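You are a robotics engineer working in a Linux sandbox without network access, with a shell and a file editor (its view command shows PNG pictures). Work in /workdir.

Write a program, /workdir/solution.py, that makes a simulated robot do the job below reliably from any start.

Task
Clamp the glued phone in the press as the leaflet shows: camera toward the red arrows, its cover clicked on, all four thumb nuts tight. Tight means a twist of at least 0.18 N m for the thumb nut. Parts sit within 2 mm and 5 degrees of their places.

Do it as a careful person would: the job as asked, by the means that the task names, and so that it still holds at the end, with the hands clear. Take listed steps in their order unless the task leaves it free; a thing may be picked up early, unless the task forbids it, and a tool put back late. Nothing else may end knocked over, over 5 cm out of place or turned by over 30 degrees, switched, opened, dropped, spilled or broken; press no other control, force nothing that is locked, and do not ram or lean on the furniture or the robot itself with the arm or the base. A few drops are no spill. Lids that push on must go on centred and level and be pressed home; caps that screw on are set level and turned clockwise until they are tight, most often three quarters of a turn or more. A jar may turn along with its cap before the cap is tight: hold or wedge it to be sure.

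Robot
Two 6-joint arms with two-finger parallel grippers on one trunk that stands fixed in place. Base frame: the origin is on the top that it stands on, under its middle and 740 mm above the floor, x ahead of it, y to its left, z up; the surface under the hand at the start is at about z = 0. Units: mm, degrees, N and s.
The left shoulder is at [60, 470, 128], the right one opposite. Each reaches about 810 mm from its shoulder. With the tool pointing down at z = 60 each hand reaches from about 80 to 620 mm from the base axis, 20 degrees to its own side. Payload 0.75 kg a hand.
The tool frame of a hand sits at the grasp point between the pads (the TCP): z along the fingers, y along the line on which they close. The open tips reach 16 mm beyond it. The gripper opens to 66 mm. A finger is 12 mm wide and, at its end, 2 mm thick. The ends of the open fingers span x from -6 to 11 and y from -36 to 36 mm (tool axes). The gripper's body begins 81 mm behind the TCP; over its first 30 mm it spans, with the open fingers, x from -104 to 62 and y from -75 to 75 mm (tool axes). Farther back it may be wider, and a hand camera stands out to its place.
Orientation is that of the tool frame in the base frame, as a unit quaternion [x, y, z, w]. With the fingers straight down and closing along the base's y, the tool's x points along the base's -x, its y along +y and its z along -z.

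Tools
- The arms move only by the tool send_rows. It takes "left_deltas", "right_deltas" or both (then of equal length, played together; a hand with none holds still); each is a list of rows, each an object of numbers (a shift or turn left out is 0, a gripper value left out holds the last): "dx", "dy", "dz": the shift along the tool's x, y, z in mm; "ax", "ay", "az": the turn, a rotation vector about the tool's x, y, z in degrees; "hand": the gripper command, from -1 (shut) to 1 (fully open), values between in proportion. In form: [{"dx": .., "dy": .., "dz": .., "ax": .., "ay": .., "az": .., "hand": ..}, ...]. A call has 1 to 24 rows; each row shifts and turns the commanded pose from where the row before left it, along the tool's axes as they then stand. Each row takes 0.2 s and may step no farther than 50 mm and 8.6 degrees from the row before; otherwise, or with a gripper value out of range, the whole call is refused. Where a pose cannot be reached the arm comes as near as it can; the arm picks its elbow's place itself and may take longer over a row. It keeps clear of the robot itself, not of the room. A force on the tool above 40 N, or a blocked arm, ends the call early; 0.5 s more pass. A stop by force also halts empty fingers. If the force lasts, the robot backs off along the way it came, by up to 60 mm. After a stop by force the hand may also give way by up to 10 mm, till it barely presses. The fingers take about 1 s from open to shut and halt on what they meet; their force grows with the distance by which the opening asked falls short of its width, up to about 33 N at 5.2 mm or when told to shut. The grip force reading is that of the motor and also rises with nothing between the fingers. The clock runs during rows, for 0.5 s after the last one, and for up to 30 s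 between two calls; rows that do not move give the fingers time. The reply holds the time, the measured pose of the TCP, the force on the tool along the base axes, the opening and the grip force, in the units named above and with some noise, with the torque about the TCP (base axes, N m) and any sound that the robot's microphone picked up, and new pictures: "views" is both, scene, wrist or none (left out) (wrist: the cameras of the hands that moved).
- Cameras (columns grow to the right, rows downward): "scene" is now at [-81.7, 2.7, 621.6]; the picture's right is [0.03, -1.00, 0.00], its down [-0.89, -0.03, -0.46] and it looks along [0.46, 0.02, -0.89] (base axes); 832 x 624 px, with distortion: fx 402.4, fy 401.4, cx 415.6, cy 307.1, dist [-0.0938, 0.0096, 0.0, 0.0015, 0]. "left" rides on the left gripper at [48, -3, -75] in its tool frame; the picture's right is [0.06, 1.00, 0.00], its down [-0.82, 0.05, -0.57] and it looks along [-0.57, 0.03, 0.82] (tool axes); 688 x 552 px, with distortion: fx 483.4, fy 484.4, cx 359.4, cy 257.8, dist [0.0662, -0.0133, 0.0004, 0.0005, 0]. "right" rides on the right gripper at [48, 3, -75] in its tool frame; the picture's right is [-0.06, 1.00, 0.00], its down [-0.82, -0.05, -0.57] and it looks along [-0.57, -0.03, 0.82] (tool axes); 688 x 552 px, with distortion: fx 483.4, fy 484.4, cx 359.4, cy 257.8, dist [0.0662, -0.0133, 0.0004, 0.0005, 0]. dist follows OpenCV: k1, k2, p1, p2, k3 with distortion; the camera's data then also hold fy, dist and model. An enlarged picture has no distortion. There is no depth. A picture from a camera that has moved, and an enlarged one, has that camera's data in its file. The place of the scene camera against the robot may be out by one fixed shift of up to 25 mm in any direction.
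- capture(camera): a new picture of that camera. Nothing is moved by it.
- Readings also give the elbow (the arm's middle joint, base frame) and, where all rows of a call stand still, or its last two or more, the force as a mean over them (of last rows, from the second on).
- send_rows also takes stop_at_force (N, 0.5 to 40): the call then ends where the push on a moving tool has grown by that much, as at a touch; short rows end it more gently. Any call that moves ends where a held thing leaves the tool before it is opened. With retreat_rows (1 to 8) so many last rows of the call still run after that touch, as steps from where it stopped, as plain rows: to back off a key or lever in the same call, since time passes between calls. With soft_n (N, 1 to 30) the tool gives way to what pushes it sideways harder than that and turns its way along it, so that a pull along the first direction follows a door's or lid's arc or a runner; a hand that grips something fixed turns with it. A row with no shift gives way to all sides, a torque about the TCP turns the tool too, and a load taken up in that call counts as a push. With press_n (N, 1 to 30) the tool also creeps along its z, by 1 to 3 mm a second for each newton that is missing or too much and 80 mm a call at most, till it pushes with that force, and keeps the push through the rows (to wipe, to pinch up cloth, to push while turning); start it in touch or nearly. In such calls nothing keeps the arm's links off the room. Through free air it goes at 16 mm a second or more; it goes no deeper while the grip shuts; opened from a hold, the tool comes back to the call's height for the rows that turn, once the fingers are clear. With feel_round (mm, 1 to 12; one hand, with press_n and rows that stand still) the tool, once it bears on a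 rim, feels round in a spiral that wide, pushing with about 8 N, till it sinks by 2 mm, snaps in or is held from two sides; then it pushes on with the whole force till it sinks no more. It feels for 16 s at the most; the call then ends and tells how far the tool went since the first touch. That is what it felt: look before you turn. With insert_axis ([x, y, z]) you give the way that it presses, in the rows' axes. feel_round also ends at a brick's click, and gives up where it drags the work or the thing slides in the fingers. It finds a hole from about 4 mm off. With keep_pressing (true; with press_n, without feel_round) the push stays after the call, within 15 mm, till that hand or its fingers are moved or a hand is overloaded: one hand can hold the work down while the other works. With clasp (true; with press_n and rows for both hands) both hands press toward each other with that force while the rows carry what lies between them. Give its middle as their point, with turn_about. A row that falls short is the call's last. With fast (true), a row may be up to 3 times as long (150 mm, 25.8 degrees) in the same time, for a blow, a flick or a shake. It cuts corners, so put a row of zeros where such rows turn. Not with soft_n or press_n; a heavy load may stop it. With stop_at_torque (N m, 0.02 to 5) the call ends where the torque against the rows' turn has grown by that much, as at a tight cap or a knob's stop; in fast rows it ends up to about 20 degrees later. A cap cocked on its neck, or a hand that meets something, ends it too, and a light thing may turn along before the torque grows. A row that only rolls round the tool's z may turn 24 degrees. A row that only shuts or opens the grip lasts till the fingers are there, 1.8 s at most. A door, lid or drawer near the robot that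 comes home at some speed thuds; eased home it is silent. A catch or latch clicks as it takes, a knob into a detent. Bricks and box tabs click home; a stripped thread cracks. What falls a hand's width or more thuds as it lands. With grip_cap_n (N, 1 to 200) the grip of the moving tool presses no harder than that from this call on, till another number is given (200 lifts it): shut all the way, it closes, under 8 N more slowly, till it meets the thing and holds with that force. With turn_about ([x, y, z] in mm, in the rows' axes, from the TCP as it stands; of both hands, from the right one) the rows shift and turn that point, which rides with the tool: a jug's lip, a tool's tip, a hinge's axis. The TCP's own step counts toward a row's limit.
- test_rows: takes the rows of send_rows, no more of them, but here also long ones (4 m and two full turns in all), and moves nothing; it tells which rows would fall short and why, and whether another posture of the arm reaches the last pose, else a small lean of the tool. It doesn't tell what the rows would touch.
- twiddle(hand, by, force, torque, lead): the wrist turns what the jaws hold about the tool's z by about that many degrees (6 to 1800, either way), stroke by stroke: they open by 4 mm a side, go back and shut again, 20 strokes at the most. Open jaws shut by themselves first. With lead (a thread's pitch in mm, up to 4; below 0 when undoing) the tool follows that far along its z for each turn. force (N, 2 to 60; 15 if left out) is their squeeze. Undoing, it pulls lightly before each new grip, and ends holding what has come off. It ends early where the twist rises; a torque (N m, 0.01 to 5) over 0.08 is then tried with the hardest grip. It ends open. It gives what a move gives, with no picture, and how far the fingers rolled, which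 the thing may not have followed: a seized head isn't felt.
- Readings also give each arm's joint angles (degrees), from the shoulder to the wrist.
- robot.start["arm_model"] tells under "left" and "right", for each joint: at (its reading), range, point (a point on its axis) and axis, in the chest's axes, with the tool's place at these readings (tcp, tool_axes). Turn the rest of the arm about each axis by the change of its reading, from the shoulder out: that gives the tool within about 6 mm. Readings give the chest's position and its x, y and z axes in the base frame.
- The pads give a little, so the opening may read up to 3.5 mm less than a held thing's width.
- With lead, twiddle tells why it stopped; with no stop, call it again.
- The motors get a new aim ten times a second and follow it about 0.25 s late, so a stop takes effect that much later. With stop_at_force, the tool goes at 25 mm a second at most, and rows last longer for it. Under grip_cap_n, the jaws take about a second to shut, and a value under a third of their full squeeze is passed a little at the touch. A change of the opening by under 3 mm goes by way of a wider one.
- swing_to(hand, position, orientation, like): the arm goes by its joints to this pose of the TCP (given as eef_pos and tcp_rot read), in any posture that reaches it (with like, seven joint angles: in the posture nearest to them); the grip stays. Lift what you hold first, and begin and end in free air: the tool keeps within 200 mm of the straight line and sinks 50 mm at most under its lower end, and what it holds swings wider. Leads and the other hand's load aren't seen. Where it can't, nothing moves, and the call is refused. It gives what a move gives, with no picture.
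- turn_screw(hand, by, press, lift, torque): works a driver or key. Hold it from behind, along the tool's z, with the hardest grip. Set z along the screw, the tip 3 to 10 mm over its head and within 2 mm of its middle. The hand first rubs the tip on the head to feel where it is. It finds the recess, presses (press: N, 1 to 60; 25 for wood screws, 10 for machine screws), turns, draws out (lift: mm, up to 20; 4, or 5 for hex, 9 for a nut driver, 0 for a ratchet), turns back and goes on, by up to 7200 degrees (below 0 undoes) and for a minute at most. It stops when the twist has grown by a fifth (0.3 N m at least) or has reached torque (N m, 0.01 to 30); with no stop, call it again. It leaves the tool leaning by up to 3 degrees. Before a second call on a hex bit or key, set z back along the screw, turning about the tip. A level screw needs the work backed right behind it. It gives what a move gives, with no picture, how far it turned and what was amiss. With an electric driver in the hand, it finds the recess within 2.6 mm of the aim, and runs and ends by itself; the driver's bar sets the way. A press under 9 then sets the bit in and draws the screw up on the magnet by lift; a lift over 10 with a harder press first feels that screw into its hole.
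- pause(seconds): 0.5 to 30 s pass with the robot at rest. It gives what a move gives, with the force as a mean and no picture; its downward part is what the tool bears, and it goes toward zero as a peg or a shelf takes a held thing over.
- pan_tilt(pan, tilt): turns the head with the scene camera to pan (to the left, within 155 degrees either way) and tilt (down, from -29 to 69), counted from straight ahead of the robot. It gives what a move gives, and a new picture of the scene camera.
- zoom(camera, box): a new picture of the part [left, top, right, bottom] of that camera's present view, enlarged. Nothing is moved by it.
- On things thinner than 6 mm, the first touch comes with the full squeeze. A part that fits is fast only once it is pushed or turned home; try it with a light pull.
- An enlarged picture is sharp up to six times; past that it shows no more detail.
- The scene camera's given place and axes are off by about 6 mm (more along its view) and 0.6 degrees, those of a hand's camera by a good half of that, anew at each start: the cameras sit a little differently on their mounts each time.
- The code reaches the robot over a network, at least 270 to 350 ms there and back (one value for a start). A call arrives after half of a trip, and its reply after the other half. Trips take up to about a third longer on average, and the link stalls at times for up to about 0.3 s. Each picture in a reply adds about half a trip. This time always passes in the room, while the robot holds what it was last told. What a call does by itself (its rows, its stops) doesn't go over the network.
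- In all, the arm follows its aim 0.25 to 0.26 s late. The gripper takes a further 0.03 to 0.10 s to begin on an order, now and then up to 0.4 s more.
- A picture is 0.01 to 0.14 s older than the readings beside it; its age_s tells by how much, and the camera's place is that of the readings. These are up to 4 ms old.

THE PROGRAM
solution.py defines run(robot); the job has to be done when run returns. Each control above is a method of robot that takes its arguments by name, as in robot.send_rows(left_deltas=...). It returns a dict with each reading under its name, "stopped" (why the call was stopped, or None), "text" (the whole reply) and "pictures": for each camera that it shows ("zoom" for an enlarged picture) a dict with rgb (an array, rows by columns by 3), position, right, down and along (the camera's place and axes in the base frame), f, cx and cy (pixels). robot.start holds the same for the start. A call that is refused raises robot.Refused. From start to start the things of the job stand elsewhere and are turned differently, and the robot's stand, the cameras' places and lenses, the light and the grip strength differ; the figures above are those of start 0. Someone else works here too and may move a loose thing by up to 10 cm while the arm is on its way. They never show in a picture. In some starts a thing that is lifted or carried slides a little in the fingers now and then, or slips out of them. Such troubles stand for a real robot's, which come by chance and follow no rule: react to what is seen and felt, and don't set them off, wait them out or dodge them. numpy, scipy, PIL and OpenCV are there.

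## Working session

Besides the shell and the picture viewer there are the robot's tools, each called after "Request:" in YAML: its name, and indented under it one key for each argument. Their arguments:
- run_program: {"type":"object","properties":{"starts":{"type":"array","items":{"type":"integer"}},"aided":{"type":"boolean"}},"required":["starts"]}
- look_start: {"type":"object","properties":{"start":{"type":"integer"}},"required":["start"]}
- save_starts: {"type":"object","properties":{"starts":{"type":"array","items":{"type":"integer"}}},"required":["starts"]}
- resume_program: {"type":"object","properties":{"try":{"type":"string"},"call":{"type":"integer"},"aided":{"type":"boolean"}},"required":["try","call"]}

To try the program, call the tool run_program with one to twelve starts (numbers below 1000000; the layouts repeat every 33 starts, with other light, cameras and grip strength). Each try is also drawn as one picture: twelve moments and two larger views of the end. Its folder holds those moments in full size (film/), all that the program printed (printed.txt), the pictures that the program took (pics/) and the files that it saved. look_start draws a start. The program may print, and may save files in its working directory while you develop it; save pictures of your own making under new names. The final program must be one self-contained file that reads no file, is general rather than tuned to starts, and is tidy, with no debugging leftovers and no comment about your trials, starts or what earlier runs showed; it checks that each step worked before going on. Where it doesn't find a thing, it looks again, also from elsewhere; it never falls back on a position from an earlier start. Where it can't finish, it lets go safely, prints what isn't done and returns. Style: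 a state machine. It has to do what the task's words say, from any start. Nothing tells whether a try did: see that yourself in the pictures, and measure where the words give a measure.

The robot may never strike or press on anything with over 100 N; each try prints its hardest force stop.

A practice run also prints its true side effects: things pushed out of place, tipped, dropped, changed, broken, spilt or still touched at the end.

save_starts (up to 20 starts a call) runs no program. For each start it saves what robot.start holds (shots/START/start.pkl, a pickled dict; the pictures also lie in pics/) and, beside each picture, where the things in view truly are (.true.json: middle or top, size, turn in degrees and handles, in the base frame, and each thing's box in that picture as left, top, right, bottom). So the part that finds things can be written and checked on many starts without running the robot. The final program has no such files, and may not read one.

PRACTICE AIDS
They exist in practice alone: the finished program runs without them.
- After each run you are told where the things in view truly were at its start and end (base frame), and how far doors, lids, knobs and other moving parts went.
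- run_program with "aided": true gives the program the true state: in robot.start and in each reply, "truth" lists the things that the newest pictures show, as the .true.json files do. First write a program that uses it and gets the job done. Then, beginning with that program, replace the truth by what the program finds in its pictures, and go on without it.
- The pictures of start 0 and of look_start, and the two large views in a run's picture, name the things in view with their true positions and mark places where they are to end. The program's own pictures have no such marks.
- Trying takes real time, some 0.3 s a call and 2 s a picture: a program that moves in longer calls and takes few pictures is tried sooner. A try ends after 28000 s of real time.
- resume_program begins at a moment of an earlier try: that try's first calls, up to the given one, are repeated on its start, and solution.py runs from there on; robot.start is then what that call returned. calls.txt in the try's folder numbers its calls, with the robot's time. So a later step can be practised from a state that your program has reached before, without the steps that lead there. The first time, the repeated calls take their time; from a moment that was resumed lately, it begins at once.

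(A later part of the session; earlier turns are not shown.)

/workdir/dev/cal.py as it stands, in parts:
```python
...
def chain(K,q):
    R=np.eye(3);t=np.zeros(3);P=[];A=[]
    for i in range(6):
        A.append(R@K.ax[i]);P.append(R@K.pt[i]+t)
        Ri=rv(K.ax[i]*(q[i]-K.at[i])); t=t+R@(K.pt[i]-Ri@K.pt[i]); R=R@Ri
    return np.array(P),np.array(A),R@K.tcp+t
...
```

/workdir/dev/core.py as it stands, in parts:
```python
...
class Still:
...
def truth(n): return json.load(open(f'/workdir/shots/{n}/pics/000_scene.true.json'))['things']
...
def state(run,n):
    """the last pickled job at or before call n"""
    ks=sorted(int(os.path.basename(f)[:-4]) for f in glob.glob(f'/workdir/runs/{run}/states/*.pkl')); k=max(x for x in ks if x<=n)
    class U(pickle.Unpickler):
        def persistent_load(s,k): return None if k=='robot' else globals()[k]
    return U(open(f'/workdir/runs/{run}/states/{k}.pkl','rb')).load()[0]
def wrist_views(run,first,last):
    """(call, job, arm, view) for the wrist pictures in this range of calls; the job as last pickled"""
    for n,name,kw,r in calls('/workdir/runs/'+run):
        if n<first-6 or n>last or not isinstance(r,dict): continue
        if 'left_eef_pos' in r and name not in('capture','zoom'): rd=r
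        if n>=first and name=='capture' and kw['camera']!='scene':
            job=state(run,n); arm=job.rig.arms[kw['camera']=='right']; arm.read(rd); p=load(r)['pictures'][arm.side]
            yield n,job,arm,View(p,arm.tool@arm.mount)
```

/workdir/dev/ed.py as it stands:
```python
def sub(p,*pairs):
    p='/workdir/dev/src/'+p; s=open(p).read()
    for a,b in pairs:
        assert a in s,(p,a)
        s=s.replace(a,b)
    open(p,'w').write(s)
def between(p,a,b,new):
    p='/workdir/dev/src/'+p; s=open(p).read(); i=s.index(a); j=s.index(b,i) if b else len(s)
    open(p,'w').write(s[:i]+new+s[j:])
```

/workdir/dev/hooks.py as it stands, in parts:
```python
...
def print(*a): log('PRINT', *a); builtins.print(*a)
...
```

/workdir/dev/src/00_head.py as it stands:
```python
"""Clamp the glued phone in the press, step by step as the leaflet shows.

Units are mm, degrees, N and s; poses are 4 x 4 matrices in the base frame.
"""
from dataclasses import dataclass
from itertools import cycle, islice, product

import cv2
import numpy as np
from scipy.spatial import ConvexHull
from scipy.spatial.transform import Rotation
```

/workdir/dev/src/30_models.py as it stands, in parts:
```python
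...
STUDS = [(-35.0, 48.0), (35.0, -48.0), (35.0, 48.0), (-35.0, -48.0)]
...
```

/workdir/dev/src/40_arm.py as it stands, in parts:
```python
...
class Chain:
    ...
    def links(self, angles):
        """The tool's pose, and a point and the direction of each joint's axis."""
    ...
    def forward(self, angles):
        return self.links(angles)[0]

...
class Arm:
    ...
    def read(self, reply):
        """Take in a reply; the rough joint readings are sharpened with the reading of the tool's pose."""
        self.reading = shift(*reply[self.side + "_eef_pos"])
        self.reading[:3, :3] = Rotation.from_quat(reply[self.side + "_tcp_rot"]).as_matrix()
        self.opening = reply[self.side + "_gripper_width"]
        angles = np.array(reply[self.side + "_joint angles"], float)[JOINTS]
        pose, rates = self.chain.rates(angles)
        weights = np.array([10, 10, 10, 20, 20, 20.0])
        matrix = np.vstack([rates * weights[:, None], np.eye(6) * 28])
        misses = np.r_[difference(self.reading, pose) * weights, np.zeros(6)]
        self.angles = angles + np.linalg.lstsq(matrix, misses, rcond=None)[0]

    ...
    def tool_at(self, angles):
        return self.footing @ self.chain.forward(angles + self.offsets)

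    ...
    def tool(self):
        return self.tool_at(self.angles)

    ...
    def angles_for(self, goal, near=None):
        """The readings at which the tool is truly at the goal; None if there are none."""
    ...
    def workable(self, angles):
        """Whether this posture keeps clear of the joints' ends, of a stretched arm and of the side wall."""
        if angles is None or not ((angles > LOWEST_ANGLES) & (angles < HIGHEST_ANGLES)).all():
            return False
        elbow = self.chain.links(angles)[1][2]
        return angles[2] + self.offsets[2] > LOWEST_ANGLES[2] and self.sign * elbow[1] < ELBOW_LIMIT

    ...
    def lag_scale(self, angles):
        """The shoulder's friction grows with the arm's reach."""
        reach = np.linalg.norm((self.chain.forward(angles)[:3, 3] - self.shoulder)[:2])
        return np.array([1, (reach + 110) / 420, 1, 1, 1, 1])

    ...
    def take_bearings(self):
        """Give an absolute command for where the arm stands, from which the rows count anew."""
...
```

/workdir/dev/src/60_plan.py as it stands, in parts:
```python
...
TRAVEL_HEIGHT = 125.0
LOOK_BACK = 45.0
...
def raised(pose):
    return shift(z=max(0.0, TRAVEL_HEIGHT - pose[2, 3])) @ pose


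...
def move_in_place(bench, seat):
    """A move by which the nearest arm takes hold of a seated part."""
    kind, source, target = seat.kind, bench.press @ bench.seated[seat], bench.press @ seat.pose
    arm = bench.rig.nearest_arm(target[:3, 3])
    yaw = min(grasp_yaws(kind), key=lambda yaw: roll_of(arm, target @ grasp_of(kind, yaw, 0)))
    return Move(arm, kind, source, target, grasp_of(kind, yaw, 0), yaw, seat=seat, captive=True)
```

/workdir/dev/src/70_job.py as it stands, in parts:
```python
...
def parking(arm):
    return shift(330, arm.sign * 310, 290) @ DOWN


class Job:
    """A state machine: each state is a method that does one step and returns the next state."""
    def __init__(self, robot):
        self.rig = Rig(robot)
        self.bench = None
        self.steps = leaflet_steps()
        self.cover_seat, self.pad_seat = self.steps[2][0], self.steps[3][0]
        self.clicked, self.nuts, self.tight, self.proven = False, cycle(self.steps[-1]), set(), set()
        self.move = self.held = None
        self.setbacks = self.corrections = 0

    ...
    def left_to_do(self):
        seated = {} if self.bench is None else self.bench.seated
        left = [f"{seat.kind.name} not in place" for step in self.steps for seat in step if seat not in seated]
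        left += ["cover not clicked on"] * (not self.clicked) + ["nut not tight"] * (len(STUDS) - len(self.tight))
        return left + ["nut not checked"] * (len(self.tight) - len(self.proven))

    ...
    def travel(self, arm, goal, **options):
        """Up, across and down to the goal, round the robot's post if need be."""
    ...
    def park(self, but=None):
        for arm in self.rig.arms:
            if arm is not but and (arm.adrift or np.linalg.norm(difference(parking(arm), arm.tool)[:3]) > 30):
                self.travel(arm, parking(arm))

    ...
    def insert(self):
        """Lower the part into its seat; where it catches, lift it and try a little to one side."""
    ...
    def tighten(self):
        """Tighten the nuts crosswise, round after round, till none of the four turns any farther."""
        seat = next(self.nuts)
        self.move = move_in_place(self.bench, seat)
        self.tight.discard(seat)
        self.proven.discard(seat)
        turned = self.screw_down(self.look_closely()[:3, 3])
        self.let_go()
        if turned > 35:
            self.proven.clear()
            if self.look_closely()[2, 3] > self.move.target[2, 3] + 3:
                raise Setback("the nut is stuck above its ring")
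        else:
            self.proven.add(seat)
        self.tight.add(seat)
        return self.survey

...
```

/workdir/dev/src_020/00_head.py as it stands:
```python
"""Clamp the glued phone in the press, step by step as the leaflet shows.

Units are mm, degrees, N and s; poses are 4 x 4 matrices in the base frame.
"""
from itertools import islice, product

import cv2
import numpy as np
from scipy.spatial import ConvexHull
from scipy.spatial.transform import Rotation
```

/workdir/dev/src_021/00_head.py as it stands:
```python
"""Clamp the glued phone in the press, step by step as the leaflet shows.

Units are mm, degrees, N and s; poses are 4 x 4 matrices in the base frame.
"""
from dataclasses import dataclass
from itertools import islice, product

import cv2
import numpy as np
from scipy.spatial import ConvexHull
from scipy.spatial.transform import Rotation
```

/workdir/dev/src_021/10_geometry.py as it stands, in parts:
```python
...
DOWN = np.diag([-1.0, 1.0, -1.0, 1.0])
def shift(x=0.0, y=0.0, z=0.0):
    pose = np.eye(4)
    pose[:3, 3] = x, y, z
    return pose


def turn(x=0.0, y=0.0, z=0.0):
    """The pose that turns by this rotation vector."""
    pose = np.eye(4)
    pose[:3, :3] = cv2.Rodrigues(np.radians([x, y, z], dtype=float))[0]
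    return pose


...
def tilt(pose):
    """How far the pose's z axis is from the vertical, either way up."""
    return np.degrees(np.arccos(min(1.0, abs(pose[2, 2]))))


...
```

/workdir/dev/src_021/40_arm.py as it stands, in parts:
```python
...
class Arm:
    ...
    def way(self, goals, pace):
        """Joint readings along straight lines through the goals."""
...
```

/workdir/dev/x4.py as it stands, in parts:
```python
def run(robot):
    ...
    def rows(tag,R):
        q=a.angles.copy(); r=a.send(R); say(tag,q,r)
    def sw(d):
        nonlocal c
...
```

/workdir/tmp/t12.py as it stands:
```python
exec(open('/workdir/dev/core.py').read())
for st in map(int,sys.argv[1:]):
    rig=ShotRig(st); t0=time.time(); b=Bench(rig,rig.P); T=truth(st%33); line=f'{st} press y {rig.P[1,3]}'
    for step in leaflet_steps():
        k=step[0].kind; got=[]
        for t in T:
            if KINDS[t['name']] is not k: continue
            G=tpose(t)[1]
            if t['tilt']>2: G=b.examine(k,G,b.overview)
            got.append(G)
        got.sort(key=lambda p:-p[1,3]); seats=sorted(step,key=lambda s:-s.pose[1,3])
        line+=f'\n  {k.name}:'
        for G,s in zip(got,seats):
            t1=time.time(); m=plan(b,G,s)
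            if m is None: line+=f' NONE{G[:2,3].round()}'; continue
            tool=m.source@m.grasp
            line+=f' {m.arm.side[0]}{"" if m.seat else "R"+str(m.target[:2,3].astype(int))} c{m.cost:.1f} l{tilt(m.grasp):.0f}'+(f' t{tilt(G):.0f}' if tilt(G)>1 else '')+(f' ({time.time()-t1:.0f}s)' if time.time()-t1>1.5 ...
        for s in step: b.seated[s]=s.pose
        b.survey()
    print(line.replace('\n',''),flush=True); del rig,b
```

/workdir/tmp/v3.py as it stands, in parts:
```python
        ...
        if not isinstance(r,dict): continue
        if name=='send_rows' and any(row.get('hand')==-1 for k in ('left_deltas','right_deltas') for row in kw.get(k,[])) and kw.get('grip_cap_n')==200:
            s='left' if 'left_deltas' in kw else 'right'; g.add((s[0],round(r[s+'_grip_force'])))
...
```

```bash
cd /workdir && python3 - <<'E'
exec(open('dev/ed.py').read())
between('70_job.py','    def travel(self','    def park(','''    def travel(self, arm, goal, **options):
        """Up, across and down to the goal, wide of the robot's post and of the arm's own shoulder."""
        if arm.adrift:
            arm.go(raised(arm.tool), pace=20)
            arm.take_bearings()
        ends = raised(arm.tool), raised(goal)
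        line = np.linspace(ends[0][:2, 3], ends[1][:2, 3], 12)
        goals = [ends[0]] if ends[0][2, 3] > arm.tool[2, 3] + 5 else []
        for middle, too_near, wide in ((arm.shoulder[:2], 310, 335), (np.zeros(2), 170, 220)):
            distances = np.linalg.norm(line - middle, axis=1)
            nearest = distances.argmin()
            if distances[nearest] < too_near and 0 < nearest < 11:
                point = middle + (line[nearest] - middle) * wide / distances[nearest]
                goals.append(shift(*point, max(ends[0][2, 3], ends[1][2, 3]) / 2 + TRAVEL_HEIGHT / 2) @ DOWN)
        goals += [ends[1]] if ends[1][2, 3] > goal[2, 3] + 5 else []
        arm.go(*goals, goal, **options)

''')
E
cat > tmp/t23.py <<'E'
exec(open('/workdir/dev/core.py').read())
job=Job(Still(0)); arm=job.rig.arms[0]; arm.adrift=False
worst=[]
def go(*goals,**k):
    st=arm.way(goals,40); global last
    last=(max(arm.chain.links(a)[1][2][1] for a in st), min(a[2] for a in st), max(np.abs(a[5]) for a in st), max(a[4] for a in st), min(np.hypot(*arm.tool_at(a)[:2,3]) for a in st))
    arm.angles=st[-1]
arm.go=go
rng=np.random.default_rng(0)
starts=[parking(arm),shift(310,25,80)@DOWN,shift(310,-25,80)@turn(z=60)@DOWN]
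n=0;t0=time.time()
while time.time()-t0<200:
    x,y=rng.uniform(40,480),rng.uniform(-100,420)
    g=shift(x,y,rng.uniform(20,70))@turn(z=rng.uniform(-180,180))@turn(y=rng.choice([0,0,0,12,-12,24,-24,45,-45]))@DOWN
    if np.hypot(x,y)<90 or not all(arm.workable(arm.angles_for(p)) for p in (g,raised(g),raised(g@shift(z=-45)))): continue
    for s in starts:
        arm.angles=arm.angles_for(s)
        for to in (g,s):
            try: job.travel(arm,to); worst.append((*last,x,y,tilt(g),s[1,3]))
            except Setback as e: print('SB',x,y,e)
W=np.array(worst); print(len(W))
print('elbow y');print(W[np.argsort(-W[:,0])[:10]])
print('elbow min');print(W[np.argsort(W[:,1])[:4]])
print('roll');print(W[np.argsort(-W[:,2])[:4]])
print('q5');print(W[np.argsort(-W[:,3])[:4]])
print('post');print(W[np.argsort(W[:,4])[:4]])
E
python3 tmp/t23.py
```

```text
SB 63.05728087475427 -87.95615531796177 a pose is out of reach
2111
elbow y
[[503.43  38.86 123.16  95.56 308.65 289.31 417.20  24.00 -25.00]
 [503.09  38.86 123.16  95.56 308.49 289.31 417.20  24.00 -25.00]
 [502.31  62.12  60.61  85.39 311.01 289.31 417.20  24.00  25.00]
 [501.44  62.12  60.61  85.39 311.01 289.31 417.20  24.00  25.00]
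 [499.82  38.86 157.19 101.89 275.57 124.37 412.14  45.00 -25.00]
 [499.73  38.86 154.28 101.89 275.57 124.37 412.14  45.00 -25.00]
 [497.73  62.12 154.28 101.89 290.37 124.37 412.14  45.00  25.00]
 [497.67  62.12 157.19 101.89 290.36 124.37 412.14  45.00  25.00]
 [496.32  86.74 164.59 104.01 353.62  58.50 348.75  45.00 310.00]
 [496.32  88.42 166.13 104.01 353.62  58.50 348.75  45.00 310.00]]
elbow min
[[324.05  36.77 123.16  95.56 311.01 475.93  37.64  45.00 -25.00]
 [324.05  36.77 123.16  95.56 311.01 475.93  37.64  45.00 -25.00]
 [242.91  37.76 123.16  95.56 311.01 409.98 -50.80  45.00 -25.00]
 [242.83  37.77 123.16  95.56 311.01 409.98 -50.80  45.00 -25.00]]
roll
[[324.50  38.86 167.88  95.56 279.02 271.60  63.92   0.00 -25.00]
 [324.50  62.12 167.88  85.39 279.02 271.60  63.92   0.00  25.00]
 [458.75  80.58 167.88  99.74 279.02 271.60  63.92   0.00 310.00]
 [324.50  62.12 167.88  85.39 279.02 271.60  63.92   0.00  25.00]]
q5
[[460.18  73.23 155.50 114.53 405.58 342.64 217.00  45.00 310.00]
 [356.70  62.12 155.50 114.53 311.01 342.64 217.00  45.00  25.00]
 [356.70  38.86 155.50 114.53 311.01 342.64 217.00  45.00 -25.00]
 [458.14  73.23 156.55 114.53 405.58 342.64 217.00  45.00 310.00]]
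post
[[458.84  87.43 124.32  96.81  92.34  84.87  36.39   0.00 310.00]
 [326.87  62.12 124.32  85.39  92.34  84.87  36.39   0.00  25.00]
 [326.87  38.86 124.32  95.56  92.34  84.87  36.39   0.00 -25.00]
 [460.18  86.74 124.32 100.90  92.34  84.87  36.39   0.00 310.00]]
```

```bash
cd /workdir && (timeout 550 python3 tmp/t12.py 4 5 7 10 11 12 > tmp/o1.txt 2>&1; cat tmp/o1.txt)
```

```text
4 press y -25.0  green pad: l c2.1 l0;  phone: l c2.4 l0;  cover: l c2.4 l0;  orange pad: l c2.6 l0;  sleeve: r c2.5 l0; r c3.8 l12; r c3.3 l12; rR[140 -20] c4.0 l35;  bar: r c0.8 l0; r c0.6 l0;  ring: lR[140 -20] c0.8 l0 t21; l c1.9 l12; r c0.3 l0; r c0.1 l0;  nut: r c1.0 l0; rR[130 -10] c4.1 l35;
5 press y 25.0  green pad: l c1.1 l0;  phone: l c1.1 l0;  cover: l c1.1 l0;  orange pad: l c1.1 l0;  sleeve: l c1.6 l0; l c3.6 l12; rR[160 100] c7.9 l45 t89; rR[150   0] c2.9 l24;  bar: r c2.1 l12; r c0.9 l0;  ring: l c2.8 l12; rR[150   0] c1.5 l12; r c0.6 l0; r c0.2 l0;  nut: l c0.6 l0; rR[140   0] c0.0 l0;
7 press y 25.0  green pad: l c1.1 l0;  phone: l c1.1 l0;  cover: l c1.1 l0;  orange pad: l c1.0 l0 t5;  sleeve: l c3.5 l12; rR[160   0] c0.0 l0; r c2.2 l0; r c1.6 l0;  bar: r c2.1 l12; r c0.9 l0;  ring: l c2.0 l12; rR[150   0] c2.0 l12; r c0.9 l0; r c0.1 l0;  nut: l c0.0 l0; l c2.1 l12;
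10 press y 25.0  green pad: l c1.1 l0;  phone: l c1.1 l0;  cover: l c1.1 l0;  orange pad: l c1.2 l0 t10;  sleeve: l c1.6 l0; l c3.3 l12; r c2.2 l0; r c1.6 l0;  bar: r c2.1 l12; r c0.9 l0;  ring: l c0.1 l0; l c3.5 l12; r c0.9 l0; r c1.1 l0;  nut: r c3.0 l12; rR[150   0] c0.6 l0 t26;
11 press y 25.0  green pad: l c1.1 l0;  phone: l c1.1 l0;  cover: l c1.1 l0;  orange pad: l c5.2 l0;  sleeve: l c1.6 l0; l c1.6 l0; r c2.2 l0; r c1.6 l0;  bar: r c2.1 l12; r c0.9 l0;  ring: l c0.7 l0; l c1.5 l0; r c1.7 l12; r c0.1 l0;  nut: r c3.7 l12; rR[150  30] c0.3 l0;
12 press y 75.0  green pad: l c0.9 l0;  phone: l c0.9 l0;  cover: l c0.9 l0;  orange pad: l c0.9 l0 t9;  sleeve: l c1.6 l0; rR[160   0] c2.5 l24; r c3.4 l12; r c2.4 l0;  bar: r c3.4 l24; r c2.2 l12;  ring: l c0.3 l0; rR[150   0] c1.1 l0; rR[150   0] c1.0 l0 t24; r c0.8 l0;  nut: l c1.6 l12; rR[150  10] c0.1 l0;
```

```bash
cd /workdir && python3 - <<'E'
exec(open('/workdir/dev/core.py').read())
P=np.array([t['centre'] for n in range(33) for t in truth(n)]); print(P.min(0),P.max(0))
E
sed -i 's/rng.uniform(-100,420)/rng.uniform(-100,350)/; s/<200:/<100:/' tmp/t23.py; python3 tmp/t23.py | head -14
```

```text
[  42.00 -385.00    4.00] [548.00 378.00  18.00]
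SB 78.7739166800927 -76.54540338421785 a pose is out of reach
SB 63.05728087475427 -89.5774421020823 a pose is out of reach
1306
elbow y
[[488.64  38.86 123.16  95.56 302.84 255.09 339.41  45.00 -25.00]
 [488.50  38.86 123.16  95.56 302.82 255.09 339.41  45.00 -25.00]
 [488.42  62.12 122.32  85.39 309.77 255.09 339.41  45.00  25.00]
 [488.09  62.12 117.97  85.39 309.68 255.09 339.41  45.00  25.00]
 [487.49  88.06  37.65 100.91 306.08 116.20 283.17  45.00 310.00]
 [487.48  86.74  37.65 100.91 306.08 116.20 283.17  45.00 310.00]
 [485.60  86.74 137.38 100.90 333.16 213.81 255.51   0.00 310.00]
 [485.55  89.18 137.38  99.35 333.16 213.81 255.51   0.00 310.00]
 [484.90  86.74 158.09 100.90 240.21 196.80 137.73  24.00 310.00]
 [484.89  89.03 158.09  98.71 240.21 196.80 137.73  24.00 310.00]]
```

```bash
cd /workdir && (timeout 550 python3 tmp/t12.py 15 18 19 21 24 28 > tmp/o1.txt 2>&1; cat tmp/o1.txt)
```

```text
15 press y 25.0  green pad: l c1.1 l0;  phone: l c1.1 l0;  cover: l c1.1 l0;  orange pad: l c1.3 l0 t10;  sleeve: r c4.1 l12; rR[120 -80] c6.7 l45 t89; r c2.2 l0; r c1.6 l0;  bar: r c2.1 l12; r c0.9 l0;  ring: l c1.8 l12; l c0.4 l0; r c0.7 l0; r c0.1 l0;  nut: l c0.2 l0; rR[150  20] c0.0 l0;
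18 press y 25.0  green pad: l c1.1 l0;  phone: l c1.1 l0;  cover: l c1.1 l0;  orange pad: l c1.2 l0;  sleeve: l c1.7 l0; l c1.7 l0; r c2.9 l12; r c1.6 l0;  bar: r c2.1 l12; r c1.0 l0;  ring: l c2.2 l12; rR[150   0] c1.1 l0 t25; r c0.8 l0; r c0.3 l0;  nut: r c2.8 l12; rR[150   0] c0.0 l0;
19 press y 25.0  green pad: l c1.1 l0;  phone: l c1.1 l0;  cover: l c1.1 l0;  orange pad: l c1.0 l0;  sleeve: l c1.8 l0; l c2.3 l0; r c2.2 l0; r c2.1 l0;  bar: r c2.1 l12; r c0.9 l0;  ring: l c0.9 l0; rR[150  10] c1.8 l12; r c0.6 l0; r c1.7 l12;  nut: l c1.5 l12; rR[150  10] c0.1 l0;
21 press y 75.0  green pad: l c0.9 l0;  phone: l c0.9 l0;  cover: l c0.9 l0;  orange pad: l c1.0 l0;  sleeve: l c1.6 l0; rR[160 -30] c0.3 l0; r c3.4 l12; rR[160 -30] c2.9 l24;  bar: r c3.8 l24; r c2.6 l12;  ring: l c0.1 l0; lR[150 -40] c1.9 l12 t31; r c1.9 l12; r c0.9 l0;  nut: rR[150 -40] c0.8 l0; rR[150 -40] c0.0 l0;
24 press y 25.0  green pad: l c1.1 l0;  phone: l c1.1 l0;  cover: l c1.1 l0;  orange pad: l c1.6 l0 t12;  sleeve: lR[130   0] c7.8 l90 t89; rR[130   0] c0.0 l0; r c2.2 l0; r c1.7 l0;  bar: r c2.0 l12; r c0.8 l0;  ring: l c1.7 l0; l c2.2 l12; r c1.7 l12; r c0.1 l0;  nut: l c1.5 l12; l c1.6 l12;
28 press y 25.0  green pad: l c1.1 l0;  phone: l c1.1 l0;  cover: l c1.1 l0;  orange pad: l c1.0 l0;  sleeve: l c2.4 l0; l c3.6 l12; r c2.2 l0; r c1.6 l0;  bar: r c2.1 l12; r c0.9 l0;  ring: l c0.1 l0; rR[130 -10] c1.7 l12; r c0.6 l0; r c1.7 l12;  nut: rR[130 -20] c0.6 l0 t22; rR[130 -20] c0.0 l0;
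```

```bash
cd /workdir && python3 --version && grep -n "== tighten" runs/021_start5/log.txt | head; cat > tmp/t24.py <<'E'
exec(open('/workdir/dev/core.py').read())
n=int(sys.argv[1])
job=state('021_start5',n); st=Still(5).start
class Fake:
    class Refused(Exception): pass
    start=st; turned=0; k=0
    def reply(s,mom=0.05,stopped=None):
        r=dict(stopped=stopped,text='')
        for a in job.rig.arms:
            q=a.aims if a is s.arm else a.angles
            if a is s.arm: q=q+(a.lag_up+a.lag_down*a.lag_scale(q))/2
            P=a.chain.forward(q)
            r[a.side+'_eef_pos']=P[:3,3]; r[a.side+'_tcp_rot']=Rotation.from_matrix(P[:3,:3]).as_quat(); r[a.side+'_joint angles']=np.insert(q,2,0); r[a.side+'_gripper_width']=s.w; r[a.side+'_moment']=[0,0,mom]
        return r
    w=36
    def send_rows(s,**k):
        s.k+=1
        side='left' if 'left_deltas' in k else 'right'; s.arm=job.rig.arms[side=='right']; rows=k[side+'_deltas']
        for r in rows:
            if 'hand' in r: s.w=max(24,33*(r['hand']+1))
            if s.w<25: s.turned+=r.get('az',0)
        return s.reply(0.05+max(0,s.turned-2100)*0.02 if s.w<25 else 0.05)
    def swing_to(s,**k): return s.reply()
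f=Fake(); job.rig.robot=f
job.nuts=cycle(job.steps[-1]); job.tight=set(); job.proven=set(); job.bench.failures=[]
Job.look_closely=lambda s: (s.travel(s.move.arm, s.move.target @ s.move.grasp @ shift(z=-LOOK_BACK - s.move.seat.entry), opening=36), s.bench.press@s.bench.seated[s.move.seat] if f.turned<1000 else s.move.target)[1]
for i in range(9):
    if i<4: f.turned=0
    else: f.turned=2110
    f.k=0; job.tighten(); print(i,f.turned,f.k,len(job.tight),len(job.proven),job.left_to_do())
import pickle; pickle.dumps(job.nuts.__class__([1,2]))
m=move_in_place(job.bench,job.pad_seat); print(m.arm.side,m.yaw)
E
python3 tmp/t24.py $(grep "== tighten" runs/021_start5/log.txt | head -1 | sed 's/\[//; s/ .*//')
```

```text
Python 3.13.15
573:[496 974s] == tighten 
598:[518 1064s] == tighten 
619:[534 1124s] == tighten 
644:[555 1201s] == tighten 
667:[573 1273s] == tighten 
682:[585 1307s] == tighten 
712:[613 1379s] == tighten 
727:[624 1410s] == tighten 
754:[648 1467s] == tighten 
782:[673 1516s] == tighten Traceback (most recent call last):
  File "/workdir/tmp/t24.py", line 30, in <module>
    f.k=0; job.tighten(); print(i,f.turned,f.k,len(job.tight),len(job.proven),job.left_to_do())
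           ~~~~~~~~~~~^^
  File "/workdir/dev/src/70_job.py", line 416, in tighten
    turned = self.screw_down(self.look_closely()[:3, 3])
  File "/workdir/dev/src/70_job.py", line 268, in screw_down
    self.straddle(np.r_[nut[:2], max(bottom, nut[2] - PITCH * turned / 360)])
    ~~~~~~~~~~~~~^^^^^^^^^^^^^^^^^^^^^^^^^^^^^^^^^^^^^^^^^^^^^^^^^^^^^^^^^^^^
  File "/workdir/dev/src/70_job.py", line 249, in straddle
    raise Setback("the hand does not come to rest at the nut")
Setback: the hand does not come to rest at the nut
```

```bash
cd /workdir && python3 - <<'E'
s=open('tmp/t24.py').read()
s=s.replace("q=a.aims if a is s.arm else a.angles\n            if a is s.arm: q=q+(a.lag_up+a.lag_down*a.lag_scale(q))/2","q=a.angles\n            if a is s.arm: q=np.clip(q,a.aims+a.lag_up,a.aims+a.lag_down*a.lag_scale(q))")
open('tmp/t24.py','w').write(s)
E
python3 tmp/t24.py 496
```

```text
0 2321.7306871733813 28 1 0 ['nut not tight', 'nut not tight', 'nut not tight', 'nut not checked']
1 2321.4993241079374 28 2 0 ['nut not tight', 'nut not tight', 'nut not checked', 'nut not checked']
2 2321.7306871733813 28 3 0 ['nut not tight', 'nut not checked', 'nut not checked', 'nut not checked']
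3 2321.5858418931543 28 4 0 ['nut not checked', 'nut not checked', 'nut not checked', 'nut not checked']
4 2402.3076717933477 11 4 0 ['nut not checked', 'nut not checked', 'nut not checked', 'nut not checked']
5 2402.2498310269816 11 4 0 ['nut not checked', 'nut not checked', 'nut not checked', 'nut not checked']
6 2402.3076717933477 11 4 0 ['nut not checked', 'nut not checked', 'nut not checked', 'nut not checked']
7 2402.2498310269816 11 4 0 ['nut not checked', 'nut not checked', 'nut not checked', 'nut not checked']
8 2402.3076717933477 11 4 0 ['nut not checked', 'nut not checked', 'nut not checked', 'nut not checked']
left 0/workdir/tmp/t24.py:31: DeprecationWarning: Pickle, copy, and deepcopy support will be removed from itertools in Python 3.14.
  import pickle; pickle.dumps(job.nuts.__class__([1,2]))
```

```bash
cd /workdir && python3 - <<'E'
exec(open('dev/ed.py').read())
sub('00_head.py',('cycle, islice','islice'))
sub('70_job.py',('self.clicked, self.nuts, self.tight, self.proven = False, cycle(self.steps[-1]), set(), set()','self.clicked, self.tight, self.proven = False, set(), set()'),
('self.setbacks = self.corrections = 0','self.setbacks = self.corrections = self.visits = 0'),
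('        seat = next(self.nuts)\n','        seat = self.steps[-1][self.visits % len(STUDS)]\n        self.visits += 1\n'))
E
rm -rf dev/src_022; cp -r dev/src dev/src_022; python3 dev/build.py dev
```

```text
2017 lines
```

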